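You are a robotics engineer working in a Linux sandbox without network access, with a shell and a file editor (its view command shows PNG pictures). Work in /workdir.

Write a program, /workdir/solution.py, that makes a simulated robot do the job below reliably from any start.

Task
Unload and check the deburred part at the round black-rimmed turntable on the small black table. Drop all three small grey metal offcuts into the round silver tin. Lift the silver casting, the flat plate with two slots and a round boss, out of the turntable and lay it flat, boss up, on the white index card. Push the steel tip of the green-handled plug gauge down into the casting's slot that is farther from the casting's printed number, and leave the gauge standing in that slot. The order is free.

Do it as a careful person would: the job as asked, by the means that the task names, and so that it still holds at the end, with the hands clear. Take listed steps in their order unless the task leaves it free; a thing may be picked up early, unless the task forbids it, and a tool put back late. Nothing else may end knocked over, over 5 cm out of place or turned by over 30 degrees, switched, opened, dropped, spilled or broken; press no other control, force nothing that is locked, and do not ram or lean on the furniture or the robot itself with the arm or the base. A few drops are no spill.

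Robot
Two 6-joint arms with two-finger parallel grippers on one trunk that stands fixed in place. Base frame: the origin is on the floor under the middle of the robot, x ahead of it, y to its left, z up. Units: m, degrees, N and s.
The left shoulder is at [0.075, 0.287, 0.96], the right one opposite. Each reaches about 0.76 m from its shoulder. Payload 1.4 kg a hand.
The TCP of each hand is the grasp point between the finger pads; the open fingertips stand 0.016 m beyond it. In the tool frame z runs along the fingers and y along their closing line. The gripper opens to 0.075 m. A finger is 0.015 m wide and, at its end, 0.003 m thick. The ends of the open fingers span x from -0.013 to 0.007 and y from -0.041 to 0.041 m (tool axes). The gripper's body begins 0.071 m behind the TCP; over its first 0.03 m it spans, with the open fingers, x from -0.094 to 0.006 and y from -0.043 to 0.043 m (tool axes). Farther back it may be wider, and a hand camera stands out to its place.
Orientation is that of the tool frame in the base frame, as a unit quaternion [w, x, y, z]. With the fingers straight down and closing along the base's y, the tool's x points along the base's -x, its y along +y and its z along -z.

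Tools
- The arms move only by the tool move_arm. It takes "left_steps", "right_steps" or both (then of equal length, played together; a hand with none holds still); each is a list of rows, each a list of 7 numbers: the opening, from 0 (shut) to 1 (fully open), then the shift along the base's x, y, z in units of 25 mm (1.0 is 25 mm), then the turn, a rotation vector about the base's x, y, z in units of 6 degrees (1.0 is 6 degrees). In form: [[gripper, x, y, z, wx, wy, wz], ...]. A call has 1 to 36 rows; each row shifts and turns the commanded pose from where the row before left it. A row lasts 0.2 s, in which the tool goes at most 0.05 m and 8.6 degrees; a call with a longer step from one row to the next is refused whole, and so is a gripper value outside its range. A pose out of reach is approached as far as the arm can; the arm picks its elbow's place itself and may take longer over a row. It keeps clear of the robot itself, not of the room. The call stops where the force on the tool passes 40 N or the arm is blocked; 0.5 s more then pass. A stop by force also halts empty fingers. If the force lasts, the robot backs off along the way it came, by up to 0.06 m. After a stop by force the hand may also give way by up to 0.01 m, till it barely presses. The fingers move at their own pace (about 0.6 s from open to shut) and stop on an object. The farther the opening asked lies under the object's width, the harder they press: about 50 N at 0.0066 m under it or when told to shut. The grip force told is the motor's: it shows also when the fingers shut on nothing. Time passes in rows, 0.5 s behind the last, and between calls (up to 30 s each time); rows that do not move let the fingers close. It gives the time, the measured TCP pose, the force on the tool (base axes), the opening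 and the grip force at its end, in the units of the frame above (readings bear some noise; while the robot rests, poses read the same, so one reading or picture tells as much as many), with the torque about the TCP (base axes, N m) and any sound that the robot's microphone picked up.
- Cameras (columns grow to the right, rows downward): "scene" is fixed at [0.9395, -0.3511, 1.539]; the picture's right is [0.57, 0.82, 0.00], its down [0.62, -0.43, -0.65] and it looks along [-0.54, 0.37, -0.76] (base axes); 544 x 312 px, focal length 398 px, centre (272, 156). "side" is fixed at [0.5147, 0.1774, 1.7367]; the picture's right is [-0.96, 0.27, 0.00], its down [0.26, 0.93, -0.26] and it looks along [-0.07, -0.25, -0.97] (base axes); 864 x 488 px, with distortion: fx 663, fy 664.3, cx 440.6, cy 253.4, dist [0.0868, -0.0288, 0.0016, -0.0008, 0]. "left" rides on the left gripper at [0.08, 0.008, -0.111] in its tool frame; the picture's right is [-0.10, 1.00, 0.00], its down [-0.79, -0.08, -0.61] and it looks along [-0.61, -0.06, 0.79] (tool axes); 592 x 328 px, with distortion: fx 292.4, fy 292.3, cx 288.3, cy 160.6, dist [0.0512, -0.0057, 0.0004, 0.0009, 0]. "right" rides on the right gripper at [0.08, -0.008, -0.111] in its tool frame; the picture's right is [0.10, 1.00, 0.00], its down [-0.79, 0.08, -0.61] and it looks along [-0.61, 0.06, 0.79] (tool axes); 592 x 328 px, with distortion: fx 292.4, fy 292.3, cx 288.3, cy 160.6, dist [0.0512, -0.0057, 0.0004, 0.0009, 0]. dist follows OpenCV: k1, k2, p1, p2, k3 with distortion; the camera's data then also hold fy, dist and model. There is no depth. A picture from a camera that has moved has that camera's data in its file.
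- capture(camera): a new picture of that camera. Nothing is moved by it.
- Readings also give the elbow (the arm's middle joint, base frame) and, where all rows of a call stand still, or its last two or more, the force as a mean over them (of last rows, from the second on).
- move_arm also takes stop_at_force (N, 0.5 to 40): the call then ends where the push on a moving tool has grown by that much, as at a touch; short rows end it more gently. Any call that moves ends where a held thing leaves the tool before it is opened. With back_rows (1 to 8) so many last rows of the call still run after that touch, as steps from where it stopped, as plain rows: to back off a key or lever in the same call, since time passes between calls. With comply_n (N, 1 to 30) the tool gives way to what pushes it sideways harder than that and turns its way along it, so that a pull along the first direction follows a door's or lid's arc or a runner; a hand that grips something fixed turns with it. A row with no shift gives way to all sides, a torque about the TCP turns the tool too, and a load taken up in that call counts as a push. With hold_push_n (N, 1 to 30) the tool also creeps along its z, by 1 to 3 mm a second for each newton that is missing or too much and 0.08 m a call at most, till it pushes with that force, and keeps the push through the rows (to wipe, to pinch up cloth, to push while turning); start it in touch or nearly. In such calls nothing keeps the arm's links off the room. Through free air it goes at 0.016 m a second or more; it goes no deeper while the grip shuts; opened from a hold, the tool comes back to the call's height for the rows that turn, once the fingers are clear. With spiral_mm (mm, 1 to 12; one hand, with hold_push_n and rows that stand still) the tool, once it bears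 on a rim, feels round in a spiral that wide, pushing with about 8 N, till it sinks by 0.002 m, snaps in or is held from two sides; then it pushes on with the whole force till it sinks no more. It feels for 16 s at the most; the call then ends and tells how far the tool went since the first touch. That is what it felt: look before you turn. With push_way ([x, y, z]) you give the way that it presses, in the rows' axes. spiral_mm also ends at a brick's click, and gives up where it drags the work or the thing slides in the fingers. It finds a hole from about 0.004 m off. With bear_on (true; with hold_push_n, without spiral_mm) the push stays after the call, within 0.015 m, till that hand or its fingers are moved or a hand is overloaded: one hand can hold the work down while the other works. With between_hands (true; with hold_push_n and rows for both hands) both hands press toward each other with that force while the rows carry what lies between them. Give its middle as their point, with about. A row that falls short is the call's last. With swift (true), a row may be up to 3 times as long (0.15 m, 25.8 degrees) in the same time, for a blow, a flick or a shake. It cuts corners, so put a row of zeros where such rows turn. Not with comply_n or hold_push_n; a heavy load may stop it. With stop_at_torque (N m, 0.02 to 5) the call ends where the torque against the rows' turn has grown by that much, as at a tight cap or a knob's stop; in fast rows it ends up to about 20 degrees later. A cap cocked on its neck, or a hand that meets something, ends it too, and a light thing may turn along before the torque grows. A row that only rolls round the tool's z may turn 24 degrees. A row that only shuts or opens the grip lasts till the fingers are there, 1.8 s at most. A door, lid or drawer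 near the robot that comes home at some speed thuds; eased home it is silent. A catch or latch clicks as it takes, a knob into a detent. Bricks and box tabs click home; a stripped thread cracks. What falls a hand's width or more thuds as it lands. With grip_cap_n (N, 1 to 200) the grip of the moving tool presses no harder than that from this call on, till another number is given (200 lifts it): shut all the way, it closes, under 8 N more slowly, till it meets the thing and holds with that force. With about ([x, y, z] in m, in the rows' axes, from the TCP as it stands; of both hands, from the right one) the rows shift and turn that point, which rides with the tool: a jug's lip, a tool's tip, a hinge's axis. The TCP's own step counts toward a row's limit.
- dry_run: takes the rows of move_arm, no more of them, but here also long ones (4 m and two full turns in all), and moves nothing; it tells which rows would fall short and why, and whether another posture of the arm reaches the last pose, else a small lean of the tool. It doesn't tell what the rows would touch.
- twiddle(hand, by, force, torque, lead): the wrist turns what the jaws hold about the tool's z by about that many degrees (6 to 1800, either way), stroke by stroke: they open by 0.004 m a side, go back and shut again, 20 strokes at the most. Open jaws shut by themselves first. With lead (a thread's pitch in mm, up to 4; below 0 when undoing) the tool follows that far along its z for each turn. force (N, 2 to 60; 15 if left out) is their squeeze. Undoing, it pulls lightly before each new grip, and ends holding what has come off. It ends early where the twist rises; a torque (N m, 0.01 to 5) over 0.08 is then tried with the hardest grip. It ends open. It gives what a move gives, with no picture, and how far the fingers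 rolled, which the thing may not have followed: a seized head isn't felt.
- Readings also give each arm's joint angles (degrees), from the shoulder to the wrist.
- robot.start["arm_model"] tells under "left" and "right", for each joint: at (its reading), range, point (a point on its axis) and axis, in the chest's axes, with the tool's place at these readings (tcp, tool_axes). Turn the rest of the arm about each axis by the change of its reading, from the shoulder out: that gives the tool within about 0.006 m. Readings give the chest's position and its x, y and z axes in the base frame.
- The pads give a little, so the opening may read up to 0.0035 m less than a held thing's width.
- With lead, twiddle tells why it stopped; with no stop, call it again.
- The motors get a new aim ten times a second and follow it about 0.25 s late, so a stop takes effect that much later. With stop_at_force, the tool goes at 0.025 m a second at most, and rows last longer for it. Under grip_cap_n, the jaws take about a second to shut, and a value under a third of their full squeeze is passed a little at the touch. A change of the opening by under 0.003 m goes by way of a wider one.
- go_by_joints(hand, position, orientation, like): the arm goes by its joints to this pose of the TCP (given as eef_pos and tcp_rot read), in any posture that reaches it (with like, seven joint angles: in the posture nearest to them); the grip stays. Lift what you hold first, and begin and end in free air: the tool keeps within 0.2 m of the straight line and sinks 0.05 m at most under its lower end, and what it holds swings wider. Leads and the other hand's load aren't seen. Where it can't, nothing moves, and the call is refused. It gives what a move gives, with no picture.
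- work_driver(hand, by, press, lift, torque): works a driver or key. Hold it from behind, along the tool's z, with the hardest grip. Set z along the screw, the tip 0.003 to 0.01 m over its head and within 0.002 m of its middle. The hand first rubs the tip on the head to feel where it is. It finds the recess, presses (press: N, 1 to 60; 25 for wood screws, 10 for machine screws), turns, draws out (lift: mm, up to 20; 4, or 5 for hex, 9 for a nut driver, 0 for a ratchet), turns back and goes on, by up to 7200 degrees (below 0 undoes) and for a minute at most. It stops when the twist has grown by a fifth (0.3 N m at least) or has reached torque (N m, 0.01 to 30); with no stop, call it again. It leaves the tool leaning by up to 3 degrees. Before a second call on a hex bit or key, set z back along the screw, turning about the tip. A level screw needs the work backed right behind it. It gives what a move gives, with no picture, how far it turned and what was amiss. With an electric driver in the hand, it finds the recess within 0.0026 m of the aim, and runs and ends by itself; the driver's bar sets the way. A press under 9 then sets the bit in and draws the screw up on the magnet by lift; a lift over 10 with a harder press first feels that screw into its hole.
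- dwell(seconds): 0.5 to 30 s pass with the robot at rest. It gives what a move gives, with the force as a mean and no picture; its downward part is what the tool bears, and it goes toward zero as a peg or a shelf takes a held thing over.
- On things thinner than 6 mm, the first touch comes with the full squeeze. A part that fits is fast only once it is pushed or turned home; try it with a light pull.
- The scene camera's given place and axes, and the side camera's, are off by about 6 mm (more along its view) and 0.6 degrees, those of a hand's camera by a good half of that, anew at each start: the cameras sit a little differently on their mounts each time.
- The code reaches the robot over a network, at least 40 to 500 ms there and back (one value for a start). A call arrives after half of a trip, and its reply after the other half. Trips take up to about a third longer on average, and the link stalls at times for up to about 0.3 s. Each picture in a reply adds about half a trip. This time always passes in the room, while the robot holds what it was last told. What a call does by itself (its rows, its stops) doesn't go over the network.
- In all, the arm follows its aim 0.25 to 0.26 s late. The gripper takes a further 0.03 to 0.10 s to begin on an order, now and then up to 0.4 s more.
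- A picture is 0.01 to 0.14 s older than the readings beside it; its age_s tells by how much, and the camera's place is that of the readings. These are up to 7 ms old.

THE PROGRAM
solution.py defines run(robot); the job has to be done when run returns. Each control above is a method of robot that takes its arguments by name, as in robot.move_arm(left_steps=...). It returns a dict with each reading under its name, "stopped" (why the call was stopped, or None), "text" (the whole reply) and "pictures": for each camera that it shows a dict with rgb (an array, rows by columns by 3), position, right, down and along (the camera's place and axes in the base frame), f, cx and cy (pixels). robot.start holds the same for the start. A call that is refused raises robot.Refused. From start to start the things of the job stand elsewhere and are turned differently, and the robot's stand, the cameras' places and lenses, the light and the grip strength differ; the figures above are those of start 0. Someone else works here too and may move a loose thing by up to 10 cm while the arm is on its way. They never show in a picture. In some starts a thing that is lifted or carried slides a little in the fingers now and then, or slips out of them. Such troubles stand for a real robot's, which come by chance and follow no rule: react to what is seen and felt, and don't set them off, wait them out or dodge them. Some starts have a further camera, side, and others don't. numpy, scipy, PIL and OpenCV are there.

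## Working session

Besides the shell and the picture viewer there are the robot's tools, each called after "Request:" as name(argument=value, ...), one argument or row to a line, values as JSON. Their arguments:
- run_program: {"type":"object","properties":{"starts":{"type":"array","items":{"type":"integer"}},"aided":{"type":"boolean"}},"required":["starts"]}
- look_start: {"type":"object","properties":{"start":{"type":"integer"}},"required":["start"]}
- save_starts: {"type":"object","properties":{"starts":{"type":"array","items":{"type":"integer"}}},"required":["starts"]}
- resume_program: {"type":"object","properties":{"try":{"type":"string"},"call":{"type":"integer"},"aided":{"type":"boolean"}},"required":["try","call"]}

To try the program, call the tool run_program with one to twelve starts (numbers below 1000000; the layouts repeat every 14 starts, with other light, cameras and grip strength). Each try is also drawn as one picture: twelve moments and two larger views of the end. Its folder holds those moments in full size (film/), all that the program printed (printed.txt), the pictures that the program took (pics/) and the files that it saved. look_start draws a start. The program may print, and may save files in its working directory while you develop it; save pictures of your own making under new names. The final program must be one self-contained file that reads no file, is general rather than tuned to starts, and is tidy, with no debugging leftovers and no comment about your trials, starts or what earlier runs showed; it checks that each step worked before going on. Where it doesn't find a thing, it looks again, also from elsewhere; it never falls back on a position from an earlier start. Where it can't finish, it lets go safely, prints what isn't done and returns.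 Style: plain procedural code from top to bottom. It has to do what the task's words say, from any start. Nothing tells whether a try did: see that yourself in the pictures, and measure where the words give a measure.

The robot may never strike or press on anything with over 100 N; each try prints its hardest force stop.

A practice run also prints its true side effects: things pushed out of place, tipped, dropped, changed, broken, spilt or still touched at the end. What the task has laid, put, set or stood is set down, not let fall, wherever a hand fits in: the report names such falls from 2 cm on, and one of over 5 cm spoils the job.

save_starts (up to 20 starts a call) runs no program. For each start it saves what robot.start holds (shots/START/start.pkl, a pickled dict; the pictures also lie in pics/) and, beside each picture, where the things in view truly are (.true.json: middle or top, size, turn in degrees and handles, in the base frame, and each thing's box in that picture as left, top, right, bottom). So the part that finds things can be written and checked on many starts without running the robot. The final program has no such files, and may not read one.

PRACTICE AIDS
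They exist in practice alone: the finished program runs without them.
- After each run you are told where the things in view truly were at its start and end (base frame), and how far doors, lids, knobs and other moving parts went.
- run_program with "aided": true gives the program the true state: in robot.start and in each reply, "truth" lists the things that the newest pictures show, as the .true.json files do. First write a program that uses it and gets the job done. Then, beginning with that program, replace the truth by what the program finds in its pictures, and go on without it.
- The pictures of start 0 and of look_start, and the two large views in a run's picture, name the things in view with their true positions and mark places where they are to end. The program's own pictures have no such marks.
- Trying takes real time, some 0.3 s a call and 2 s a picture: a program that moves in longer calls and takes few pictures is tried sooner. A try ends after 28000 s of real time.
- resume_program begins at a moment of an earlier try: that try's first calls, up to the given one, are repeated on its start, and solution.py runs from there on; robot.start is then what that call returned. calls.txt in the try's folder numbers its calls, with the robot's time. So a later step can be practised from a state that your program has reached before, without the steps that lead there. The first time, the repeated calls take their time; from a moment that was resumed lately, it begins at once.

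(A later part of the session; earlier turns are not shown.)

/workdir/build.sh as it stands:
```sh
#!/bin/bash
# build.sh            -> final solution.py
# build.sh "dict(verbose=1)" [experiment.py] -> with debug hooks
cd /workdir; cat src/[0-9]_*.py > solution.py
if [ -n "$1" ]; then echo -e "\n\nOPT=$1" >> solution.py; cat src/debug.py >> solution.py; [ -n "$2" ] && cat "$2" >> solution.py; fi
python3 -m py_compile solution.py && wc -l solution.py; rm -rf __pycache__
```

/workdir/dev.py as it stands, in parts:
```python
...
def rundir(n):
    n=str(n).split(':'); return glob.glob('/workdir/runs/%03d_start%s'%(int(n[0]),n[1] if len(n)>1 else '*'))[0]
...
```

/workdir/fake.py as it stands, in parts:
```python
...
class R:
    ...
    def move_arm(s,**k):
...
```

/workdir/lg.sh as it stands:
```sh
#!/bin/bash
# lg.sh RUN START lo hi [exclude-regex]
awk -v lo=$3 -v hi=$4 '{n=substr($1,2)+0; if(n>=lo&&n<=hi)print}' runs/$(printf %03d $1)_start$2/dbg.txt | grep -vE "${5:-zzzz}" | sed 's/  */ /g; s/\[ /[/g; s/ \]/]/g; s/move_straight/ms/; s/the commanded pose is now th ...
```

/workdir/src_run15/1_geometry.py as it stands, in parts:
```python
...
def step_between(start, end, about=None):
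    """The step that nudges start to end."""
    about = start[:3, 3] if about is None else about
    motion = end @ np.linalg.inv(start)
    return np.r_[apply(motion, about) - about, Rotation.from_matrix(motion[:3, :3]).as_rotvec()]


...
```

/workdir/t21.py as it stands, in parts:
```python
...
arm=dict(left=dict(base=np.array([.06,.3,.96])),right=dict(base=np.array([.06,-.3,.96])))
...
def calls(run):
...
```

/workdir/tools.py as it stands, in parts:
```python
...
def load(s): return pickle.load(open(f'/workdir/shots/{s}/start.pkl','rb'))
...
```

```bash
cd /workdir && cat ov.py; cat dev.py
```

```text
from dev import *
n=sys.argv[1]; calls=[int(x) for x in sys.argv[2].split(',')]; k=float(sys.argv[3]) if len(sys.argv)>3 else 1
L={l['call']:l for l in runlog(n)['log'] if 'cam' in l}; ims=[]
for c in calls:
    v,cell=logview(n,L[c]); box=None
    if L[c]['cam'] in('scene','side'): box=apply(one(cell,'table')['T'],prism(TABLE_TOP,0,100)/1000)
    if len(sys.argv)>4: t=one(cell,sys.argv[4]); box=middle(t)+np.array(list(product((-1,1),repeat=3)))*(float(sys.argv[5]) if len(sys.argv)>5 else .05)
    ims.append(overlay(v,cell['things'],k,box))
save('v/a.png',sheet(ims,min(len(ims),max(1,1400//max(i.shape[1] for i in ims)))))
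import glob,time,sys,pickle,json
exec(''.join(open(f).read() for f in sorted(glob.glob('/workdir/src/[0-9]_*.py'))))
from tools import load,truth,sheet,save,up,gam,rd
np.set_printoptions(precision=2,suppress=True,linewidth=200,legacy='1.25')
def overlay(view,things,k=2,box=None,g=.7,occ=()):
    im=up(gam(view['rgb'],g),k).copy(); im[up(view['valid'].astype(np.uint8),k)==0]//=2
    for t in things:
        e=edge_points(view,t,[*things,*occ],3)
        for p in e['pixels']: cv2.circle(im,tuple(int(x) for x in ((p+.5)*k-.5).round()),0,(255,0,0) if t.get('kind')=='table' else (255,255,0),-1)
    if box is not None:
        P=(project(view,box)*k).astype(int); a=np.maximum(P.min(0),0); b=P.max(0); im=im[a[1]:b[1],a[0]:b[0]]
    return im
NAMES={'finished casting':'casting','index card':'card','offcut tin':'tin','sprue offcut':'offcut','plug gauge':'gauge'}
def true_list(tr): return [(NAMES[t['name']],np.array(t['centre']),t['yaw']) for t in tr if t['name'] in NAMES]
import copy
def unstrip(c):
    c=copy.deepcopy(c)
    for t in c['things']: t['model']=MODELS[t['kind']]
    for a in c['arms'].values(): a['held']=None if a['held'] is None else c['things'][a['held']]
    return c
def rundir(n):
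    n=str(n).split(':'); return glob.glob('/workdir/runs/%03d_start%s'%(int(n[0]),n[1] if len(n)>1 else '*'))[0]
def runlog(n):
    R=pickle.load(open(rundir(n)+'/log.pkl','rb')); V=[l for l in R['log'] if 'cam' in l]
    F=[f[:-5] for f in sorted(glob.glob(rundir(n)+'/pics/*.json'),key=lambda f:int(f.split('/')[-1].split('_')[0])) if '.true' not in f and '/000_' not in f][-len(V):]
    for l,f in zip(V,F): assert f.endswith(l['cam']); l['file']=f
    return R
def logview(n,l):
    v=make_view(rd(l['file'])); v['Tpic']=v['T']; v['T']=l['T']; v['valid']=np.unpackbits(l['valid'])[:v['valid'].size].reshape(v['valid'].shape)>0
    c=unstrip(l['cell'])
    if l['cam'] in c['arms']: v['pivot']=(v['T']@np.linalg.inv(c['arms'][l['cam']]['mount']))[:3,3]
    return v,c
def mm(s): return '%s %s'%((np.array(s[:3])*1e3).round(1), np.degrees(s[3:]).round(2))
def fake_cell(s,offcuts=False):
    tr=true_list(truth(s)); c=[t for t in tr if t[0]=='casting'][0][1]; d=load(s)
    table=new_thing('table',pose((c[0]+.0015,c[1]+.0005,.74))); things=[table]
    for k,p,y in tr:
        T=flat_pose(p[0],p[1],.74,y)
        if k=='casting': T=raised(T,.056)@turned('y',3.3)
        if k=='offcut':
            T=raised(T,.004)
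            if not offcuts: continue
        if k=='gauge': T=flat_pose(p[0],p[1],.747,y+90)@turned('y',-90)@pose(-UP*.0425)
        things.append(new_thing(k,T))
    cell={"robot": None, "arms": {}, "things": things, "cameras": {}, "surveys": 0, "offcuts left": 3, "drop spots": [], "number side": 1, "failed grasps": np.zeros((0,4,4))}
    for side, y in (("left", 0.3), ("right", -0.3)):
        cell["arms"][side] = dict(side=side, base=np.array([0.06, y, .96]), opening=FULL_OPENING, held=None, grip=None, load=0, load_point=np.zeros(3), way=np.zeros(6), friction=FRICTION, samples=[], errors=ERROR_USUAL, seen_at=np.zeros((0, 4, 4)), local_errors=np.zeros((0, 6)))
    take_readings(cell,d)
    for side,a in cell['arms'].items():
        a['mount']=np.linalg.inv(a['read'])@make_view(d['pictures'][side])['T']; a['read']=pose((.27,c[1]+.06 if side=='left' else -.42,.98))@hand_pose(0,0); a['command']=a['read']
    cell['room']=unstrip(pickle.load(open('/workdir/room.pkl','rb')))['room'] if False else room(table)
    return cell
def pose_txt(T): return '%s az %.0f lean %.0f side %.0f'%((T[:3,3]*1e3).round(),heading(T[:3,1])-90,np.degrees(np.arcsin(-T[2,0])),np.degrees(np.arcsin(T[2,1])))
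```

```bash
cd /workdir && W=165 ./lg.sh 15 0 150 375 'view|ink|confirm (tin|card)|  \. |plan_watch' | head -120
```

```text
[150] ms right True n 2 to [475. -287. 785.] miss [-2.2 0.2 -1.6] [0.1 0.2 0.1] F [3. -0.9 -5.3] w 14.8
[153] measure_load True sup ['0.41/25', '0.41/19', '0.49/29'] err[-0.5 1.9 1.] yaw 176/-83.0 tilt 90.6/90 grip [-0.7 1.2 -0.7] [-0.2 -0.9 -0.4] w 14.8
[153] plan_insertion 0.0s [3.997, ['[555. -123. 822.] az -240 lean -36 side -1']]
[154] !! right hand out of reach, approached as far as the arm can: row 19 (row 19: the arm would meet the other arm; short by 0.009 m and 5.0 degrees)
[154] travel right False n 1 to [555. -123. 857.] miss [18.8 -72.6 -60.] [32.3 -22.3 -34.6] F [-9.1 -4.5 1.1] w 14.7
[155] travel left True n 1 to [270. 162. 980.] miss [-5.5 2.6 -4.8] [0.2 0.9 0.] F [0.4 -2.2 -1.] w 75.0
[157] travel right True n 2 to [555. -123. 857.] miss [-2.1 1.3 -3.2] [-0.6 1.1 -0.9] F [-1.8 -0.9 -0.9] w 14.7
[160] tip False [10. 5.1 34.5] tilt 2.5 casting err[19.9 -25.8 0.7] yaw -126/-104.0 tilt 0.4/0
[160] line_up_gauge -> False
[161] ms right True n 1 to [556. -132. 856.] miss [0.1 -0.1 -0.5] [0. 0. -0.] F [-1.3 -1.1 0.5] w 14.4
[161] >> survey
[162] travel left True n 1 to [490. 133. 830.] miss [0.2 -2.2 1.3] [-0.6 0.4 0.] F [-4. 0.1 1.3] w 75.0
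[165] MISSING casting 0.13/260 err[19.9 -25.8 0.7] yaw -126/-104.0 tilt 0.4/0
[165] find_again casting True err[-0.9 -0.6 -0.7] yaw -103/-104.0 tilt 0.0/0
[165] survey
[166] travel left True n 1 to [270. 162. 980.] miss [-0.5 2. -3.3] [0.3 0.4 0.] F [1. 0.3 -2.1] w 75.0
[166] plan_insertion 0.1s [3.728, ['[522. -101. 820.] az -240 lean -36 side -1']]
[168] travel right True n 2 to [522. -101. 855.] miss [0.2 -0.1 2.] [-0.3 0.1 -0.2] F [4.1 3. -2.3] w 14.4
[171] measure_load True sup ['0.68/37', '-0.14/17', '0.38/5'] err[5.2 -17. -3.7] yaw 118/29.0 tilt 8.0/17 grip [16.5 1.5 12.] [-0.5 8.4 1.3] w 14.4
[171] tip True [9.2 10.3 33.9] tilt 8.0 casting err[-0.9 -0.6 -0.7] yaw -103/-104.0 tilt 0.0/0
[175] ms right True n 4 to [519. -93. 847.] miss [-0.2 0.4 -0.1] [0.4 0.3 0.3] F [11. 10.2 -1.2] w 14.4
[178] measure_load True sup ['0.69/40', '-0.17/16', '0.40/3'] err[4.6 -17.7 -7.7] yaw 118/29.0 tilt 0.1/24 grip [0.9 0.4 2.1] [-0.2 0.9 -0.] w 14.4
[178] tip True [-0.6 -1.2 20.5] tilt 0.1 casting err[-0.9 -0.6 -0.7] yaw -103/-104.0 tilt 0.0/0
[185] ms right True n 7 to [519. -92. 844.] miss [0.6 1. 0.4] [0. -0.4 0.5] F [5.3 5. -0.2] w 14.4
[188] measure_load True sup ['0.63/37', '-0.11/17', '0.47/4'] err[4.7 -16.3 -8.7] yaw 118/29.0 tilt 0.3/24 grip [0.3 0.4 1.3] [-0.2 -0. 0.1] w 14.4
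[188] tip True [-0.5 1.2 17.5] tilt 0.3 casting err[-0.9 -0.6 -0.7] yaw -103/-104.0 tilt 0.0/0
[188] line_up_gauge -> True
[189] ms right True n 1 to [519. -91. 835.] miss [-0.7 -1.3 -1.4] [-0.2 0.2 0.] F [-5.2 -4.7 0.5] w 14.4
[192] measure_load True sup ['0.66/35', '0.13/13', '0.43/3'] err[5.2 -16.9 -11.] yaw 118/30.0 tilt 0.2/24 grip [-0.3 -0.4 0.6] [0. 0.1 0.1] w 14.4
[192] tip True [1.4 -0.3 6.2] tilt 0.2 casting err[-0.9 -0.6 -0.7] yaw -103/-104.0 tilt 0.0/0
[193] ms right True n 1 to [518. -93. 831.] miss [0.5 -0.6 2.2] [-0.1 -0.3 -0.1] F [9.3 8.8 -0.9] w 14.4
[196] measure_load True sup ['0.65/33', '0.00/12', '0.50/3'] err[5.5 -17.6 -9.6] yaw 118/30.0 tilt 0.3/24 grip [-0.3 0.2 0.2] [0.1 -0.1 0.] w 14.4
[196] tip True [1.8 0.5 5.6] tilt 0.3 casting err[-0.9 -0.6 -0.7] yaw -103/-104.0 tilt 0.0/0
[197] ms right True n 1 to [519. -93. 821.] miss [-0. -1.9 9.7] [-0. -0.3 -0.1] F [-1.6 -0.3 3.5] w 14.3
[200] measure_load True sup ['0.62/33', '0.11/13', '0.50/3'] err[4.9 -17.2 -11.8] yaw 118/30.0 tilt 0.4/25 grip [-1. -0.5 0.2] [0.2 -0.2 -0.1] w 14.3
[200] tip True [2.2 1. 3.4] tilt 0.4 casting err[-0.9 -0.6 -0.7] yaw -103/-104.0 tilt 0.0/0
[201] ms right True n 1 to [519. -95. 827.] miss [-0.3 -0.3 4.7] [0.3 -0.1 -0.1] F [-5.2 -3.2 1.] w 14.3
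[204] measure_load True sup ['0.60/33', '0.05/13', '0.43/3'] err[5.3 -18.2 -11.2] yaw 118/30.0 tilt 0.2/25 grip [0.7 -0.2 -0.] [-0.1 0.2 0.1] w 14.3
[204] tip True [2.2 1.3 4.] tilt 0.2 casting err[-0.9 -0.6 -0.7] yaw -103/-104.0 tilt 0.0/0
[207] measure_load True sup ['0.61/34', '0.04/13', '0.43/3'] err[5.5 -18.2 -11.3] yaw 118/30.0 tilt 0.2/25 grip [0.2 -0. 0.1] [-0.1 0. 0.2] w 14.3
[207] tip True [2.2 1.5 3.9] tilt 0.2 casting err[-0.9 -0.6 -0.7] yaw -103/-104.0 tilt 0.0/0
[208] ms right True n 1 to [519. -94. 827.] miss [2.6 0.2 4.8] [-0.1 -0.6 0.2] F [2.8 2.6 1.4] w 14.3
[211] measure_load True sup ['0.63/34', '-0.06/13', '0.51/4'] err[6.3 -17.6 -11.5] yaw 118/30.0 tilt 0.6/25 grip [-0.5 0.2 0.1] [-0.2 -0.1 0.5] w 14.3
[211] tip True [0.9 4.4 3.7] tilt 0.6 casting err[-0.9 -0.6 -0.7] yaw -103/-104.0 tilt 0.0/0
[214] measure_load True sup ['0.62/34', '-0.06/13', '0.50/4'] err[6.5 -17.8 -12.1] yaw 117/30.0 tilt 0.6/25 grip [0. -0.1 0.7] [-0.2 0. 0.4] w 14.3
[214] tip True [1. 4.6 3.1] tilt 0.6 casting err[-0.9 -0.6 -0.7] yaw -103/-104.0 tilt 0.0/0
[215] ms right True n 1 to [523. -94. 828.] miss [-0.7 -1.1 3.6] [0.1 -0.3 -0.1] F [-11.1 -8.7 -0.6] w 14.3
[218] measure_load True sup ['0.61/34', '-0.05/13', '0.44/3'] err[5.9 -18.2 -12.9] yaw 116/30.0 tilt 0.4/26 grip [-0.3 -0.6 0.3] [-0.2 0.1 0.6] w 14.3
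[218] tip True [1.3 5. 2.3] tilt 0.4 casting err[-0.9 -0.6 -0.7] yaw -103/-104.0 tilt 0.0/0
[218] push_gauge_home -> True
[220] ms right True n 1 to [517. -86. 872.] miss [1.5 -1. 2.5] [0. -0.6 0.1] F [0. -1.5 -0.2] w 35.2
[223] MISSING gauge -0.09/49 err[-29.1 -6.2 21.1] yaw 116/-146.0 tilt 0.4/90
[223] leave -> None
[223] >> survey
[224] travel right True n 1 to [555. -273. 857.] miss [-0.1 -0.5 3.5] [-0.2 0.8 0.2] F [7. 0.4 0.2] w 35.2
[227] travel right True n 1 to [498. -174. 866.] miss [2.4 -0.4 0.4] [0.1 -0. -0.6] F [-7.9 -3. -1.2] w 74.9
[229] travel right True n 1 to [603. -114. 841.] miss [-0.1 -2.8 -2.3] [-0.6 0.1 -0.3] F [3.5 0.5 1.2] w 74.9
[231] travel right True n 1 to [270. -420. 980.] miss [0.9 0.2 3.2] [0.2 -0.6 -0.1] F [3.9 0. 1.1] w 74.9
[232] travel left True n 1 to [469. 20. 857.] miss [3.9 -2.3 3.2] [-1. -1. -0.1] F [-6.1 3.7 -0.9] w 75.0
[234] travel left True n 1 to [607. 109. 841.] miss [-0.5 -0.3 -0.1] [-0.2 0.2 0.] F [-4.2 0.4 1.6] w 75.0
[237] confirm casting 0.77/1026 err[-0.8 -0.7 -0.6] yaw -104/-104.0 tilt 0.5/0
[237] MISSING gauge -0.10/202 err[-29.1 -6.2 21.1] yaw 116/-146.0 tilt 0.4/90
[237] find_again gauge True err[0.1 -0. -0.9] yaw -1/-146.0 tilt 90.8/90
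[237] survey
[237] plan_gauge_grasp 0.0s [inf, 'None']
[237] plan_gauge_turn 49.4s ['right', '[48. -0. -17.] az -180 lean 54 side 0', '[500. 35. 747.] az -105 lean -90 side 0']
[237] >> turn_gauge
[238] travel left True n 1 to [270. 162. 980.] miss [-2.8 1.1 -2.7] [0.2 0.4 -0.2] F [2.5 -2.4 -0.4] w 75.0
[239] travel right True n 1 to [556. -99. 818.] miss [2.4 2. 2.8] [0.1 0. 0.4] F [-5.2 -3.6 -0.3] w 74.9
[243] confirm gauge 0.56/88 err[0.9 0.1 -2.1] yaw -3/-146.0 tilt 90.8/90
[244] ms right True n 1 to [561. -104. 797.] miss [-2.4 -2.1 -0.] [-0.1 0.4 0.] F [2.7 2.5 1.1] w 36.0
[245] confirm gauge 0.47/108 err[1.7 -1.2 -2.] yaw 11/-146.0 tilt 90.5/90
[252] ms right True n 7 to [565. -111. 777.] miss [-0.2 0.2 -2.8] [0.3 0.7 0.] F [5.7 3.1 2.7] w 36.0
[252] approach -> True
[253] take gauge True w 14.3 err[-0.3 0.8 -2.] yaw 11/-147.0 tilt 90.5/90 F [-7.3 -4.2 -0.3]
[254] ms right True n 1 to [565. -111. 796.] miss [2.8 2.2 -2.2] [0.7 -0.6 -0.1] F [5.4 2.6 0.3] w 14.2
[257] measure_load True sup ['0.46/87', '0.37/8', '0.00/0'] err[2.7 -1.7 -1.3] yaw 73/-146.0 tilt 89.5/90 grip [-2.2 1. 2.8] [0.1 -1.3 0.2] w 14.2
[259] travel right True n 2 to [512. 80. 780.] miss [-1.5 -1.3 -3.9] [0.1 -0.2 0.] F [-6.8 -4.8 0.1] w 14.2
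[260] ms right True n 1 to [512. 80. 775.] miss [-0.2 0.4 -2.2] [0.1 -0. -0.1] F [-9.5 -7.9 -0.1] w 14.2
[263] measure_load True sup ['0.33/78', '0.33/8', '0.00/0'] err[2. 1.6 -1.1] yaw 101/-12.0 tilt 90.8/92 grip [1.1 -1. -2.1] [-0.3 0.5 -0.3] w 14.2
[266] ms right True n 3 to [512. 82. 764.] miss [0.4 0.6 0.9] [-0.2 0.1 -0.2] F [3.7 2.1 -1.] w 14.2
[267] ms right True n 1 to [512. 82. 757.] miss [1.9 -1.1 1.7] [-0. -0.1 -0.5] F [-0.4 -0.2 1.] w 14.2
[267] lower -> True
[269] ms right True n 1 to [510. 69. 799.] miss [4.2 1.3 2.1] [0.4 -0.3 -0.2] F [6.2 4.5 -1.5] w 35.6
[272] confirm gauge 0.57/110 err[1.4 -0. -0.5] yaw -90/-15.0 tilt 89.7/90
[272] leave -> None
[272] plan_gauge_grasp 0.0s [0.045, ['left', '[57. -0. 53.] az -180 lean 55 side -0']]
[272] >> insert_gauge
[273] travel right True n 1 to [557. -212. 855.] miss [1.8 2. 1.4] [0.1 -0.3 -0.2] F [-1.7 0.3 2.8] w 35.6
[275] travel left True n 1 to [523. 121. 798.] miss [1.4 1. 0.1] [0.2 -0.5 0.1] F [-6.9 0.5 1.4] w 75.0
[279] confirm gauge 0.77/99 err[0.7 0.6 -0.5] yaw -89/-15.0 tilt 89.7/90
[280] ms left True n 1 to [520. 116. 777.] miss [-0.1 -0.9 1.7] [-0.3 0.1 0.2] F [0.6 1.1 1.7] w 35.8
[281] confirm gauge 0.81/96 err[0.2 -0.3 -0.5] yaw -90/-15.0 tilt 89.7/90
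[287] ms left True n 6 to [518. 109. 757.] miss [0. 0.4 -0.4] [-1.3 0. 0.2] F [-6.3 -1. 1.7] w 36.3
[287] approach -> True
[288] take gauge True w 15.1 err[0.2 -0.3 -0.5] yaw -90/-15.0 tilt 89.7/90 F [-4.4 0.2 1.3]
[290] ms left True n 2 to [519. 109. 787.] miss [0. 0.3 -0.1] [0.4 0.2 -0.] F [6.6 -0.8 -3.] w 15.1
[293] measure_load True sup ['0.73/81', '0.42/17', '0.50/22'] err[0.6 -0.4 -1.9] yaw 43/-16.0 tilt 92.2/90 grip [-1.4 -0.9 -1.6] [-0.4 2.8 -1.1] w 15.1
[293] plan_insertion 0.1s [0.211, ['[514. -101. 817.] az -31 lean 56 side 1']]
[294] travel left True n 1 to [514. -101. 852.] miss [0.2 0.9 -3.3] [1.5 1.7 -0.6] F [0.8 -0.3 1.5] w 15.1
[298] measure_load True sup ['0.60/82', '0.52/57', '0.30/16', '0.00/0'] err[0.1 0.3 -1.5] yaw 150/179.0 tilt 0.8/1 grip [-0.8 -0.1 1.3] [-0.1 -2.6 -0.1] w 15.1
[298] tip True [-2.4 -1.9 30.4] tilt 0.8 casting err[-3.8 -1.7 -0.6] yaw -104/-106.0 tilt 0.5/0
[305] ms left True n 7 to [516. -102. 840.] miss [0.9 -0.3 -0.] [0.8 0.6 0.5] F [-0.5 1.5 1.2] w 15.1
[309] measure_load True sup ['0.61/81', '0.52/58', '0.38/15', '0.00/0'] err[-0.7 -0. -2.3] yaw 150/179.0 tilt 1.8/2 grip [-0.1 -0.7 0.] [0. 0.6 0.8] w 15.1
[309] tip True [0.4 -1.1 22.7] tilt 1.8 casting err[-3.8 -1.7 -0.6] yaw -104/-106.0 tilt 0.5/0
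[316] ms left True n 7 to [516. -101. 835.] miss [-1. -0.3 0.3] [-0.7 0.2 -0.5] F [2.9 -3. -1.5] w 15.1
[320] measure_load True sup ['0.55/76', '0.65/58', '0.31/16', '0.00/0'] err[-0.5 -0.4 -1.1] yaw 150/179.0 tilt 1.0/1 grip [-0.1 -0.1 -0.3] [0. 0.4 -0.3] w 15.1
[320] tip True [2.5 -1.6 18.8] tilt 1.0 casting err[-3.8 -1.7 -0.6] yaw -104/-106.0 tilt 0.5/0
[327] ms left True n 7 to [516. -101. 835.] miss [0.3 0.6 0.1] [-0.2 -0.9 0.3] F [2.4 -2.9 -1.] w 15.1
[331] measure_load True sup ['0.51/82', '0.64/56', '0.31/16', '0.00/0'] err[0.2 -1.2 -1.3] yaw 149/179.0 tilt 2.4/1 grip [-0.4 1.1 0.4] [-0.5 -0.7 1.6] w 15.1
[331] tip True [-1.7 2.5 18.7] tilt 2.4 casting err[-3.8 -1.7 -0.6] yaw -104/-106.0 tilt 0.5/0
[338] ms left True n 7 to [516. -100. 835.] miss [-0.3 0.9 -0.9] [0.2 1.4 -0.1] F [-2. 0.5 1.1] w 15.1
[342] measure_load True sup ['0.50/75', '0.59/58', '0.30/15', '0.00/0'] err[-0.1 -0.6 -1.] yaw 149/179.0 tilt 2.8/2 grip [1. -1.3 -1.] [0.4 1.3 -0.4] w 15.1
[342] tip True [0.7 -4.1 17.] tilt 2.8 casting err[-3.8 -1.7 -0.6] yaw -104/-106.0 tilt 0.5/0
[342] line_up_gauge -> True
[343] ms left True n 1 to [516. -99. 825.] miss [0.7 -2.2 4.6] [-0.6 -0.2 -0.1] F [0.2 -0.5 2.3] w 15.1
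[344] ms left True n 1 to [518. -100. 825.] miss [0.7 1. 2.2] [-0.1 -0.3 0.] F [-3.6 2. 0.2] w 15.1
[348] measure_load True sup ['0.51/68', '0.67/47', '0.30/13', '0.00/0'] err[-0.9 -0.8 -1.1] yaw 149/179.0 tilt 1.0/2 grip [-0.5 0.8 0.] [-0.8 -0.5 0.1] w 15.1
[348] tip True [-1.7 3.6 10.8] tilt 1.0 casting err[-3.8 -1.7 -0.6] yaw -104/-106.0 tilt 0.5/0
[349] ms left True n 1 to [520. -99. 821.] miss [-0.4 0.4 3.3] [0. -0.5 0.] F [-4.8 2.7 0.9] w 15.1
```

```bash
cd /workdir && cat t21.py; grep -h "blocked" runs/0*/dbg.txt | sed 's/  */ /g' | cut -c1-260 | tail -12; W=190 ./lg.sh 15 0 68 100 'view|ink|confirm|  \. |plan_watch'
```

```text
from dev import *
arm=dict(left=dict(base=np.array([.06,.3,.96])),right=dict(base=np.array([.06,-.3,.96])))
def rp(r,side):
    w,x,y,z=r[side+'_tcp_rot']; return pose(r[side+'_eef_pos'],Rotation.from_quat([x,y,z,w]).as_matrix())
def calls(run):
    R=pickle.load(open(rundir(run)+'/log.pkl','rb')); d=load(int(run.split(':')[1])); cmd={s:rp(d,s) for s in arm}; prev=d; good={s:True for s in arm}
    for c,k,r in R['moves']:
        for side in arm:
            rows=k.get(side+'_steps')
            if not rows: continue
            Ts=[cmd[side]]
            for row in rows: Ts.append(nudge(Ts[-1],np.r_[np.array(row[1:4])*.025,np.radians(row[4:])*6]))
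            yield dict(c=c,side=side,Ts=Ts,a=rp(prev,side),b=rp(r,side),r=r,prev=prev,good=good[side])
            cmd[side]=rp(r,side) if r['stopped'] else Ts[-1]
            if r['stopped']: good[side]=False
        prev=r
if __name__=='__main__':
  for run,cs in (('15:5',(89,90)),('15:0',(75,)),('15:13',(78,79)),('15:1',(77,))):
    for x in calls(run):
        if x['c'] in cs:
            A=arm[x['side']]; q0=joints_for(A,x['a']); print(run,x['c'],x['r']['stopped'],'q0',q0.round(1),'q1-q0',(joints_for(A,x['b'])-q0).round(1),'moved',((x['b']-x['a'])[:3,3]*1e3).round())
            for T in x['Ts'][:1]+x['Ts'][1:][-5:]: print('    ',((T-x['a'])[:3,3]*1e3).round(),(joints_for(A,T)-q0).round(1),'abs',joints_for(A,T)[2:4].round(1))
[1] !! stopped in row 31 (left hand): the arm was blocked; the commanded pose is now the measured one stopped in row 31 (left hand): the arm was blocked; the commanded pose is now the measured one
stopped in row 14 (left hand): the arm was blocked; the commanded pose is now the measured one
[1] !! stopped in row 3 (left hand): the arm was blocked; the commanded pose is now the measured one stopped in row 3 (left hand): the arm was blocked; the commanded pose is now the measured one
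[2] !! stopped in row 13 (left hand): the arm was blocked; the commanded pose is now the measured one stopped in row 13 (left hand): the arm was blocked; the commanded pose is now the measured one
[9] !! stopped in row 12 (left hand): the arm was blocked; the commanded pose is now the measured one stopped in row 12 (left hand): the arm was blocked; the commanded pose is now the measured one
[2] !! stopped in row 12 (left hand): the arm was blocked; the commanded pose is now the measured one stopped in row 12 (left hand): the arm was blocked; the commanded pose is now the measured one
[18] !! stopped in row 16 (left hand): the arm was blocked; the commanded pose is now the measured one stopped in row 16 (left hand): the arm was blocked; the commanded pose is now the measured one
[19] !! stopped in row 4 (left hand): the arm was blocked; the commanded pose is now the measured one left hand out of reach, approached as far as the arm can: row 3 (row 3: the arm is stretched; short by 0.008 m and 0.0 degrees) | stopped in row 4 (left hand)
[75] !! stopped in row 10 (left hand): the arm was blocked; the commanded pose is now the measured one
[81] !! stopped in row 15 (left hand): the arm was blocked; the commanded pose is now the measured one
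[88] !! stopped in row 10 (left hand): the arm was blocked; the commanded pose is now the measured one
[90] !! stopped in row 5 (left hand): the arm was blocked; the commanded pose is now the measured one
[72] ms left True n 4 to [614. -5. 827.] miss [0.7 -0.6 -1.] [0.3 0.4 0.] F [2.5 -0.8 0.7] w 59.9
[72] approach -> True
[73] take casting True w 39.8 err[-1.4 -1.6 -0.4] yaw -135/-135.0 tilt 3.8/4 F [0.3 1.1 2.1]
[75] !! stopped in row 10 (left hand): the arm was blocked; 
[76] ms left False n 3 to [613. -5. 858.] miss [-11.7 6.4 -26.5] [1.6 4.9 0.5] F [-0.2 0.3 -1.6] w 39.9
[79] measure_load True sup ['0.75/461', '0.69/112', '0.77/120'] err[-0.7 -1.3 -0.3] yaw -135/-135.0 tilt 2.3/2 grip [0.4 -0.7 -0.2] [0.3 -2.2 -1.4] w 39.9
[79] >> set_down_casting
[79] plan_casting_place 0.2s [0.535, ['[541. -207. 775.] az -31 lean 57 side 1']]
[81] !! stopped in row 15 (left hand): the arm was blocked; 
[82] travel left False n 3 to [541. -207. 850.] miss [-21.8 16.4 -60.4] [5.2 7. -1.2] F [0.9 -1. -4.] w 39.7
[83] travel right True n 1 to [270. -420. 980.] miss [-8.7 3.9 -4.8] [0.5 0.9 -0.7] F [2.9 0.3 1.3] w 74.6
[84] travel left True n 1 to [541. -207. 850.] miss [0.9 -0.1 -1.] [-0.2 -0.3 0.2] F [5.5 -6.8 -5.1] w 39.7
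[87] measure_load True sup ['0.83/434', '0.68/115', '0.70/132'] err[-1.1 -2.3 2.9] yaw -121/-122.0 tilt 1.2/1 grip [5.2 -0.3 3.1] [1.1 -0.7 0.2] w 39.7
[87] plan_casting_place 0.4s [0.766, ['[537. -206. 781.] az -35 lean 56 side 1']]
[88] !! stopped in row 10 (left hand): the arm was blocked; 
[89] ms left False n 2 to [537. -206. 796.] miss [-5.8 4.5 -15.2] [1.3 1.5 0.1] F [2.1 -2.5 -0.7] w 39.7
[92] measure_load True sup ['0.90/426', '0.80/107', '0.85/120'] err[-0.7 -0.6 -1.5] yaw -126/-126.0 tilt 0.6/0 grip [-2.3 -0.9 4.1] [0.5 -2.6 0.3] w 39.7
[94] ms left True n 2 to [536. -204. 786.] miss [-1.5 0.7 -0.8] [0. -0.2 -0.1] F [4.6 -5.4 -7.9] w 39.7
[95] ms left True n 1 to [536. -204. 779.] miss [2.7 -1.7 5.2] [-0.5 -0.6 0.2] F [7.4 -9.7 -5.9] w 39.7
[95] lower -> True
[98] ms left True n 1 to [518. -193. 822.] miss [-3. 5. -11.] [1.3 1.2 -0.] F [6.2 -6.4 -1.2] w 60.4
```

```bash
cd /workdir && cat > t22.py <<'E'
from t21 import *
for run in sys.argv[1:]:
    print(run)
    for x in calls(run):
        A=arm[x['side']]; w=x['r'][x['side']+'_gripper_width']
        if not(.035<w<.045 and x['r'][x['side']+'_gripper_force']>5): continue
        l0=step_between(x['a'],x['Ts'][0]); l1=step_between(x['b'],x['Ts'][-1]); dc=step_between(x['Ts'][0],x['Ts'][-1]); dm=step_between(x['a'],x['b']); last=step_between(x['Ts'][-2],x['Ts'][-1])
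        n=lambda s:'%3.0f/%4.1f'%(np.linalg.norm(s[:3])*1e3,np.degrees(np.linalg.norm(s[3:])))
        print(' %3d'%x['c'],'STOP' if x['r']['stopped'] else '    ','good' if x['good'] else '  ? ','rows %2d'%(len(x['Ts'])-1),'dt %.1f'%(x['r']['clock']-x['prev']['clock']),'lag0',n(l0),'lag1',n(l1),'dlag',n(l1-l0),'cmd',n(dc),'moved',n(dm),'last',n(last),'F',np.array(x['r'][x['side']+'_wrist_force']))
E
python3 t22.py 15:0 15:5 15:13 15:1 2>&1 | head -70
```

```text
15:0
  73      good rows  1 dt 1.3 lag0   7/ 0.6 lag1   7/ 0.5 dlag   1/ 0.3 cmd   0/ 0.0 moved   1/ 0.3 last   0/ 0.0 F [0.3 1.1 2.1]
  74      good rows 12 dt 3.2 lag0   7/ 0.5 lag1  60/ 9.8 dlag  66/10.3 cmd  70/10.8 moved   4/ 0.5 last   6/ 0.9 F [-2.3 -0.5 -5.1]
  75 STOP good rows 10 dt 3.2 lag0  60/ 9.8 lag1 113/18.5 dlag  53/ 8.7 cmd  55/ 3.0 moved  14/ 5.7 last  16/ 1.4 F [ 0.7  0.2 -0.7]
  80        ?  rows  3 dt 5.6 lag0   0/ 0.0 lag1  16/ 2.5 dlag  16/ 2.5 cmd  17/ 2.7 moved   1/ 0.3 last   6/ 0.9 F [-0.3 -0.7 -1.9]
  81 STOP   ?  rows 15 dt 4.4 lag0  16/ 2.5 lag1 100/14.2 dlag  84/12.3 cmd 229/17.3 moved 219/14.8 last   7/ 0.4 F [ 0.6  0.2 -3.6]
  84        ?  rows  9 dt 2.6 lag0   0/ 0.2 lag1  25/ 2.7 dlag  24/ 2.8 cmd  89/11.8 moved  67/ 9.1 last  18/ 1.8 F [ 5.5 -6.8 -5.1]
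  88 STOP   ?  rows 10 dt 7.1 lag0  25/ 2.7 lag1  31/ 3.8 dlag  12/ 1.4 cmd  64/ 4.7 moved  70/ 5.1 last  19/ 1.8 F [ 0.9 -2.5 -0.9]
  93        ?  rows  8 dt 5.6 lag0   0/ 0.0 lag1  42/ 5.5 dlag  42/ 5.5 cmd  45/ 6.3 moved   3/ 0.8 last   6/ 0.8 F [-2.1  1.5 -3.1]
  94        ?  rows  5 dt 1.9 lag0  42/ 5.5 lag1  60/ 8.2 dlag  18/ 2.7 cmd  22/ 1.7 moved   4/ 1.4 last   5/ 0.2 F [ 4.6 -5.4 -7.9]
  95        ?  rows  5 dt 1.7 lag0  60/ 8.2 lag1  56/ 7.7 dlag   4/ 0.6 cmd   5/ 0.2 moved   5/ 0.7 last   8/ 0.7 F [ 7.4 -9.7 -5.9]
  96        ?  rows 12 dt 3.3 lag0  56/ 7.7 lag1   6/ 1.3 dlag  61/ 8.9 cmd  67/ 9.5 moved   6/ 0.7 last   6/ 0.8 F [-9.8 12.6 -0.2]
15:5
  77      good rows  1 dt 1.6 lag0   5/ 0.3 lag1   6/ 0.4 dlag   1/ 0.3 cmd   0/ 0.0 moved   1/ 0.3 last   0/ 0.0 F [-4.1  2.2  0.6]
  78      good rows 11 dt 2.9 lag0   6/ 0.4 lag1  53/ 9.0 dlag  57/ 9.2 cmd  61/ 9.8 moved   3/ 0.6 last   6/ 0.9 F [-2.   1.1 -5. ]
  79      good rows 10 dt 2.8 lag0  53/ 9.0 lag1  73/11.6 dlag  21/ 2.6 cmd  52/ 2.7 moved  31/ 0.3 last  15/ 1.4 F [ 2.1  0.1 -7.7]
  83      good rows 14 dt 6.8 lag0  73/11.6 lag1  56/ 8.3 dlag  18/ 4.9 cmd 202/37.8 moved 199/34.8 last  11/ 1.0 F [-5.3  6.7 -6.5]
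  88      good rows 10 dt 7.2 lag0  56/ 8.3 lag1  61/ 8.4 dlag   6/ 0.2 cmd  62/ 0.8 moved  65/ 1.0 last  11/ 0.9 F [10.5 -9.8 -7.7]
  89      good rows  5 dt 1.9 lag0  61/ 8.4 lag1  59/ 8.6 dlag   2/ 0.3 cmd   6/ 1.0 moved   8/ 1.1 last   4/ 0.6 F [ 9.  -9.4 -7. ]
  90 STOP good rows  5 dt 2.2 lag0  59/ 8.6 lag1  70/10.1 dlag  11/ 1.6 cmd   6/ 1.7 moved  17/ 3.1 last   3/ 0.4 F [-0.2 -0.4 -0.1]
  96        ?  rows  6 dt 6.6 lag0   0/ 0.1 lag1  30/ 4.2 dlag  30/ 4.1 cmd  33/ 4.5 moved   3/ 0.4 last   5/ 0.8 F [  8.2 -10.5  -4. ]
  97        ?  rows  6 dt 1.9 lag0  30/ 4.2 lag1  44/ 6.7 dlag  13/ 2.5 cmd  19/ 4.8 moved   7/ 2.3 last   5/ 0.2 F [-5.6  5.6 -4.8]
  98        ?  rows  4 dt 1.9 lag0  44/ 6.7 lag1  42/ 6.6 dlag   2/ 0.7 cmd   3/ 0.5 moved   3/ 0.5 last   9/ 0.5 F [-5.4  5.2 -1. ]
  99        ?  rows  4 dt 1.6 lag0  42/ 6.6 lag1  43/ 6.7 dlag   3/ 0.3 cmd   2/ 0.8 moved   3/ 0.7 last  14/ 1.4 F [-0.6  0.1 -5. ]
 100        ?  rows  5 dt 1.7 lag0  43/ 6.7 lag1  46/ 6.7 dlag   3/ 0.6 cmd   3/ 0.9 moved   1/ 0.4 last  10/ 1.6 F [ 0.2 -0.5 -4.9]
 101        ?  rows  4 dt 1.7 lag0  46/ 6.7 lag1  47/ 6.4 dlag   2/ 0.7 cmd   1/ 0.4 moved   1/ 0.4 last   6/ 1.2 F [-9.5 10.2 -3.8]
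 102        ?  rows  4 dt 1.6 lag0  47/ 6.4 lag1  43/ 5.8 dlag   4/ 0.6 cmd   5/ 0.9 moved   2/ 0.7 last   1/ 0.8 F [-4.8  5.6 -4.6]
 103        ?  rows  4 dt 1.6 lag0  43/ 5.8 lag1  40/ 5.7 dlag   3/ 0.4 cmd   3/ 0.5 moved   1/ 0.1 last   9/ 0.9 F [ 1.2 -2.  -5.2]
 104        ?  rows  6 dt 1.9 lag0  40/ 5.7 lag1  35/ 5.3 dlag   6/ 1.1 cmd   7/ 0.7 moved   1/ 0.6 last  14/ 1.3 F [ 0.4 -1.3 -3.1]
 105        ?  rows  9 dt 2.6 lag0  35/ 5.3 lag1  14/ 2.6 dlag  48/ 7.3 cmd  51/ 7.6 moved   4/ 0.5 last   6/ 0.8 F [-6.   6.   0.7]
15:13
  76      good rows  1 dt 1.2 lag0   9/ 1.1 lag1   9/ 0.9 dlag   1/ 0.2 cmd   0/ 0.0 moved   1/ 0.2 last   0/ 0.0 F [-4.4  2.7  1.4]
  77      good rows 12 dt 3.2 lag0   9/ 0.9 lag1  60/10.0 dlag  68/10.9 cmd  71/11.4 moved   3/ 0.6 last   6/ 1.0 F [ 0.9  1.1 -4.5]
  78      good rows 10 dt 2.9 lag0  60/10.0 lag1  88/13.9 dlag  28/ 3.8 cmd  54/ 2.8 moved  26/ 1.1 last   9/ 0.8 F [ 3.2 -1.  -7. ]
  79      good rows  5 dt 1.9 lag0  88/13.9 lag1  88/14.2 dlag   2/ 0.5 cmd   6/ 0.8 moved   5/ 0.9 last  15/ 1.2 F [-1.   0.7 -9.5]
 111        ?  rows  1 dt 1.7 lag0  16/ 0.9 lag1  16/ 1.2 dlag   1/ 0.4 cmd   0/ 0.0 moved   1/ 0.4 last   0/ 0.0 F [-6.7  3.3  0.1]
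 112        ?  rows 11 dt 3.0 lag0  16/ 1.2 lag1  49/ 8.7 dlag  62/ 9.5 cmd  65/ 9.8 moved   2/ 0.4 last   6/ 0.9 F [-6.7  3.7 -2.6]
 113        ?  rows 10 dt 2.9 lag0  49/ 8.7 lag1  79/12.4 dlag  31/ 3.7 cmd  53/ 2.5 moved  23/ 1.2 last  10/ 0.7 F [-2.1  1.7 -6.8]
 114        ?  rows  6 dt 2.1 lag0  79/12.4 lag1  74/12.0 dlag   5/ 0.4 cmd   7/ 0.4 moved  12/ 0.8 last  13/ 0.8 F [ 7.1 -2.3 -6.4]
 118        ?  rows 12 dt 6.8 lag0  74/12.0 lag1  69/10.6 dlag   8/ 4.6 cmd 151/26.8 moved 147/25.4 last  12/ 1.1 F [-6.6  7.  -6. ]
 123        ?  rows 10 dt 7.9 lag0  69/10.6 lag1  65/ 9.8 dlag   5/ 0.8 cmd  57/ 1.4 moved  52/ 2.1 last   7/ 0.6 F [ 7.4 -8.1 -9.2]
 124        ?  rows  5 dt 1.9 lag0  65/ 9.8 lag1  69/10.3 dlag   5/ 0.6 cmd   5/ 1.1 moved  10/ 1.6 last  17/ 1.5 F [-11.8  12.5  -3.7]
 125        ?  rows  4 dt 1.7 lag0  69/10.3 lag1  75/10.9 dlag   6/ 0.6 cmd   9/ 1.0 moved   3/ 0.4 last   3/ 0.6 F [ 0.9 -2.3 -7.3]
 130        ?  rows  5 dt 7.2 lag0  75/10.9 lag1  70/10.5 dlag   6/ 0.5 cmd  12/ 0.8 moved   6/ 0.9 last   7/ 0.4 F [-11.1  10.6  -1.5]
 131        ?  rows  4 dt 1.8 lag0  70/10.5 lag1  69/10.4 dlag   1/ 0.2 cmd   4/ 0.7 moved   3/ 0.6 last  13/ 1.0 F [-10.2  10.6  -3.5]
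 132        ?  rows  5 dt 1.9 lag0  69/10.4 lag1  65/ 9.9 dlag   4/ 0.5 cmd   5/ 0.7 moved   3/ 1.0 last   8/ 0.3 F [ 2.9 -3.7 -7. ]
 133        ?  rows 12 dt 3.1 lag0  65/ 9.9 lag1   6/ 0.7 dlag  62/ 9.3 cmd  68/ 9.7 moved   7/ 0.5 last   6/ 0.8 F [-2.3  3.7 -0.9]
 151      good rows  1 dt 1.7 lag0   3/ 0.6 lag1   3/ 0.5 dlag   1/ 0.1 cmd   0/ 0.0 moved   1/ 0.1 last   0/ 0.0 F [-4.5 -1.7  0.7]
 152      good rows  8 dt 2.5 lag0   3/ 0.5 lag1  44/ 7.6 dlag  45/ 7.3 cmd  47/ 7.7 moved   2/ 0.4 last   6/ 1.0 F [-6.1 -2.8 -3.9]
 153      good rows 10 dt 2.8 lag0  44/ 7.6 lag1  68/11.1 dlag  25/ 3.5 cmd  47/ 2.2 moved  25/ 1.4 last   7/ 0.6 F [-1.6 -0.4 -7.7]
 154      good rows  6 dt 2.1 lag0  68/11.1 lag1  62/10.4 dlag   6/ 0.7 cmd   7/ 0.9 moved  13/ 1.6 last  12/ 1.2 F [ 4.1  1.5 -6.2]
 158      good rows 12 dt 7.5 lag0  62/10.4 lag1  62/10.2 dlag   4/ 1.3 cmd  62/31.0 moved  63/29.7 last   8/ 0.9 F [ 4.1  0.9 -7.3]
 163      good rows 11 dt 8.1 lag0  62/10.2 lag1  63/10.2 dlag   3/ 0.2 cmd  63/ 0.3 moved  62/ 0.3 last  11/ 1.0 F [-1.8 -0.3 -6.1]
 168      good rows  6 dt 7.7 lag0  63/10.2 lag1  62/ 9.9 dlag   2/ 0.4 cmd  10/ 0.6 moved   8/ 0.5 last  11/ 0.9 F [-5.2 -1.5 -4.6]
 169      good rows  6 dt 2.0 lag0  62/ 9.9 lag1  60/ 9.6 dlag   2/ 0.4 cmd   8/ 0.1 moved   5/ 0.4 last   7/ 0.6 F [-4.7 -1.  -6.3]
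 170      good rows 10 dt 2.9 lag0  60/ 9.6 lag1   7/ 1.0 dlag  53/ 8.6 cmd  56/ 8.8 moved   3/ 0.2 last   6/ 0.9 F [-5.4 -1.6  0.7]
15:1
  75      good rows  1 dt 1.9 lag0   4/ 0.5 lag1   4/ 0.5 dlag   0/ 0.0 cmd   0/ 0.0 moved   0/ 0.0 last   0/ 0.0 F [-4.8  2.7  0.8]
  76      good rows 10 dt 2.9 lag0   4/ 0.5 lag1  55/ 9.4 dlag  57/ 9.5 cmd  59/ 9.7 moved   2/ 0.3 last   6/ 1.0 F [-4.9  1.7 -4. ]
  77      good rows 10 dt 3.1 lag0  55/ 9.4 lag1  85/13.6 dlag  31/ 4.2 cmd  51/ 2.6 moved  21/ 1.5 last   6/ 0.4 F [ 4.  -0.2 -7.3]
  78      good rows  6 dt 2.1 lag0  85/13.6 lag1  81/13.1 dlag   5/ 0.5 cmd  10/ 1.0 moved  14/ 1.5 last  13/ 1.4 F [ 3.9 -1.3 -7. ]
  82      good rows 15 dt 8.4 lag0  81/13.1 lag1  71/10.3 dlag  11/ 6.1 cmd 220/39.3 moved 217/35.1 last  10/ 0.8 F [-7.4  6.6 -6.3]
  87      good rows 10 dt 8.9 lag0  71/10.3 lag1  73/10.0 dlag   3/ 0.8 cmd  60/ 1.5 moved  61/ 2.2 last  16/ 1.3 F [ 3.7 -3.1 -7.3]
  92      good rows  5 dt 8.1 lag0  73/10.0 lag1  70/ 9.5 dlag   4/ 0.6 cmd   6/ 0.8 moved   4/ 0.9 last   6/ 0.5 F [ 12.3 -11.3  -9.9]
  93      good rows  5 dt 2.0 lag0  70/ 9.5 lag1  74/10.2 dlag   5/ 0.7 cmd   5/ 0.6 moved   9/ 1.2 last  14/ 1.4 F [-3.8  3.6 -5.6]
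  94      good rows  4 dt 1.8 lag0  74/10.2 lag1  69/ 9.6 dlag   5/ 0.6 cmd   3/ 0.7 moved   9/ 1.3 last   6/ 1.4 F [ 4.8 -4.2 -6.8]
  95      good rows  4 dt 1.8 lag0  69/ 9.6 lag1  68/ 9.6 dlag   3/ 0.3 cmd   9/ 1.4 moved   8/ 1.4 last  18/ 2.0 F [ 4.5 -4.  -6. ]
  96      good rows  5 dt 2.0 lag0  68/ 9.6 lag1  67/ 9.2 dlag   2/ 0.5 cmd   3/ 1.0 moved   5/ 1.4 last   6/ 1.5 F [ 8.4 -7.9 -7.8]
  97      good rows  6 dt 2.3 lag0  67/ 9.2 lag1  60/ 8.7 dlag   7/ 0.7 cmd  13/ 1.4 moved   6/ 1.0 last  15/ 1.3 F [ 5.6 -6.  -6.7]
  98      good rows 11 dt 3.2 lag0  60/ 8.7 lag1   2/ 0.6 dlag  61/ 8.9 cmd  64/ 9.3 moved   3/ 0.4 last   6/ 0.8 F [-7.7  7.5  0.8]
```

```bash
cd /workdir && cat mkres.py; python3 - <<'E'
from dev import *
R=pickle.load(open(rundir('15:5')+'/log.pkl','rb'))
for c,k,r in R['moves']:
    if c in(88,89,90,91): print(c,{a:np.round(b,2).tolist() for a,b in k.items()},r['left_joint angles'],r['left_eef_pos'],r['left_wrist_force'],r['left_torque'],r['left_gripper_width'])
E
sed -n 86,94p runs/015_start5/calls.txt | cut -c1-200
```

```text
"""mkres.py RUN CALL -> prints code that restores the cell logged last at or before CALL"""
from dev import *
import base64,zlib
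R=pickle.load(open(rundir(sys.argv[1])+'/log.pkl','rb')); call=int(sys.argv[2])
l=[l for l in R['log'] if l['call']<=call][-1]; off=[x['offset'] for x in R['log'] if 'offset' in x][0]
print('# state of call',l['call'],l.get('mark'),file=sys.stderr)
print('''def restore(robot):
    import base64,zlib
    c,off=pickle.loads(zlib.decompress(base64.b64decode(%r)))
    cell=unstrip(c,robot); DBG['cell']=cell; DBG['calls']=%d
    if off is not None: DBG['offset']=off
    if 'left_eef_pos' in robot.start: take_readings(cell,robot.start)
    return cell
'''%(base64.b64encode(zlib.compress(pickle.dumps((l['cell'],off)))),call))
88 {'left_steps': [[0.0, -0.05, -0.1, -0.87, -0.03, 0.19, -0.06], [0.0, 0.15, 0.15, -0.4, -0.02, 0.01, 0.08], [0.0, 0.01, -0.02, -0.4, -0.02, 0.01, 0.0], [0.0, 0.02, -0.01, -0.4, -0.02, 0.01, 0.01], [0.0, 0.01, -0.02, -0.4, -0.02, 0.01, 0.0], [0.0, 0.0, -0.01, -0.24, -0.01, 0.01, 0.0], [0.0, 0.01, 0.01, -0.12, -0.0, 0.0, 0.01], [0.0, -0.0, -0.0, -0.06, -0.0, 0.0, -0.0], [0.0, 0.0, -0.0, 0.0, 0.0, 0.0, 0.0], [0.0, -0.02, -0.08, 0.41, 0.02, -0.14, -0.03]]} [46.1, 72.1, 0.0, 42.9, 16.3, 117.6, 25.6] [0.5645, -0.1373, 0.8094] [10.5, -9.8, -7.7] [-0.18, 0.05, -0.04] 0.0394
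89 {'left_steps': [[0.0, 0.08, 0.02, 0.18, 0.07, -0.12, 0.01], [0.0, 0.05, 0.0, 0.12, 0.02, -0.07, 0.01], [0.0, 0.02, 0.0, 0.06, 0.01, -0.04, 0.01], [0.0, 0.0, 0.0, 0.0, 0.0, -0.0, -0.0], [0.0, -0.07, -0.04, -0.11, -0.04, 0.08, -0.02]]} [46.2, 72.1, 0.0, 41.8, 16.8, 118.4, 24.6] [0.5669, -0.138, 0.8174] [9.0, -9.4, -7.0] [-0.16, 0.17, -0.05] 0.0394
90 {'left_steps': [[0.0, -0.03, 0.15, -0.17, 0.04, 0.2, 0.03], [0.0, -0.02, 0.01, -0.06, -0.05, 0.09, -0.0], [0.0, -0.01, 0.01, -0.03, -0.03, 0.04, -0.0], [0.0, 0.0, 0.0, 0.0, -0.0, 0.0, 0.0], [0.0, -0.06, -0.1, 0.03, 0.03, -0.05, -0.05]]} [46.0, 72.4, 0.0, 42.4, 18.8, 116.5, 25.5] [0.5592, -0.1342, 0.8026] [-0.2, -0.4, -0.1] [0.03, 0.06, -0.09] 0.0394
91 {'seconds': 0.5} [46.0, 72.4, 0.0, 42.4, 18.8, 116.6, 25.5] [0.5593, -0.134, 0.8026] [-0.4, 0.6, -0.2] [-0.09, 0.04, -0.03] 0.039
86 218.1 s capture
87 218.5 s capture
88 223.2 s move_arm
89 225.1 s move_arm
90 227.3 s move_arm
91 228.5 s dwell
92 228.7 s capture
93 230.0 s capture
94 231.0 s capture
```

```bash
cd /workdir && cat > mkx.py <<'E'
from dev import *
R=pickle.load(open(rundir(sys.argv[1])+'/log.pkl','rb')); c0=int(sys.argv[2])
for c,k,r in R['moves']:
    if c==c0: print('ROWS=',repr(k['left_steps']))
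E
python3 mkx.py 15:5 90 > ex/a.py; cat >> ex/a.py <<'E'
def experiment(robot):
    def show(t,r): print(t,r['stopped'],r['left_eef_pos'],r['left_joint angles'],r['left_wrist_force'],r['left_gripper_width'])
    show('start',dict(robot.start,stopped=None))
    for k,row in enumerate(ROWS):
        r=robot.move_arm(left_steps=[row]); show(k,r)
        if r['stopped']: print(r['text']); return
    back=[[0]+[-x for x in row[1:]] for row in ROWS[::-1]]
    for k in range(6):
        r=robot.move_arm(left_steps=back); show('back',r)
        if r['stopped']: return
        r=robot.move_arm(left_steps=ROWS); show('fwd',r)
        if r['stopped']: return
E
./build.sh "dict(verbose=1,noside=0)" ex/a.py
```

```text
2012 solution.py
```

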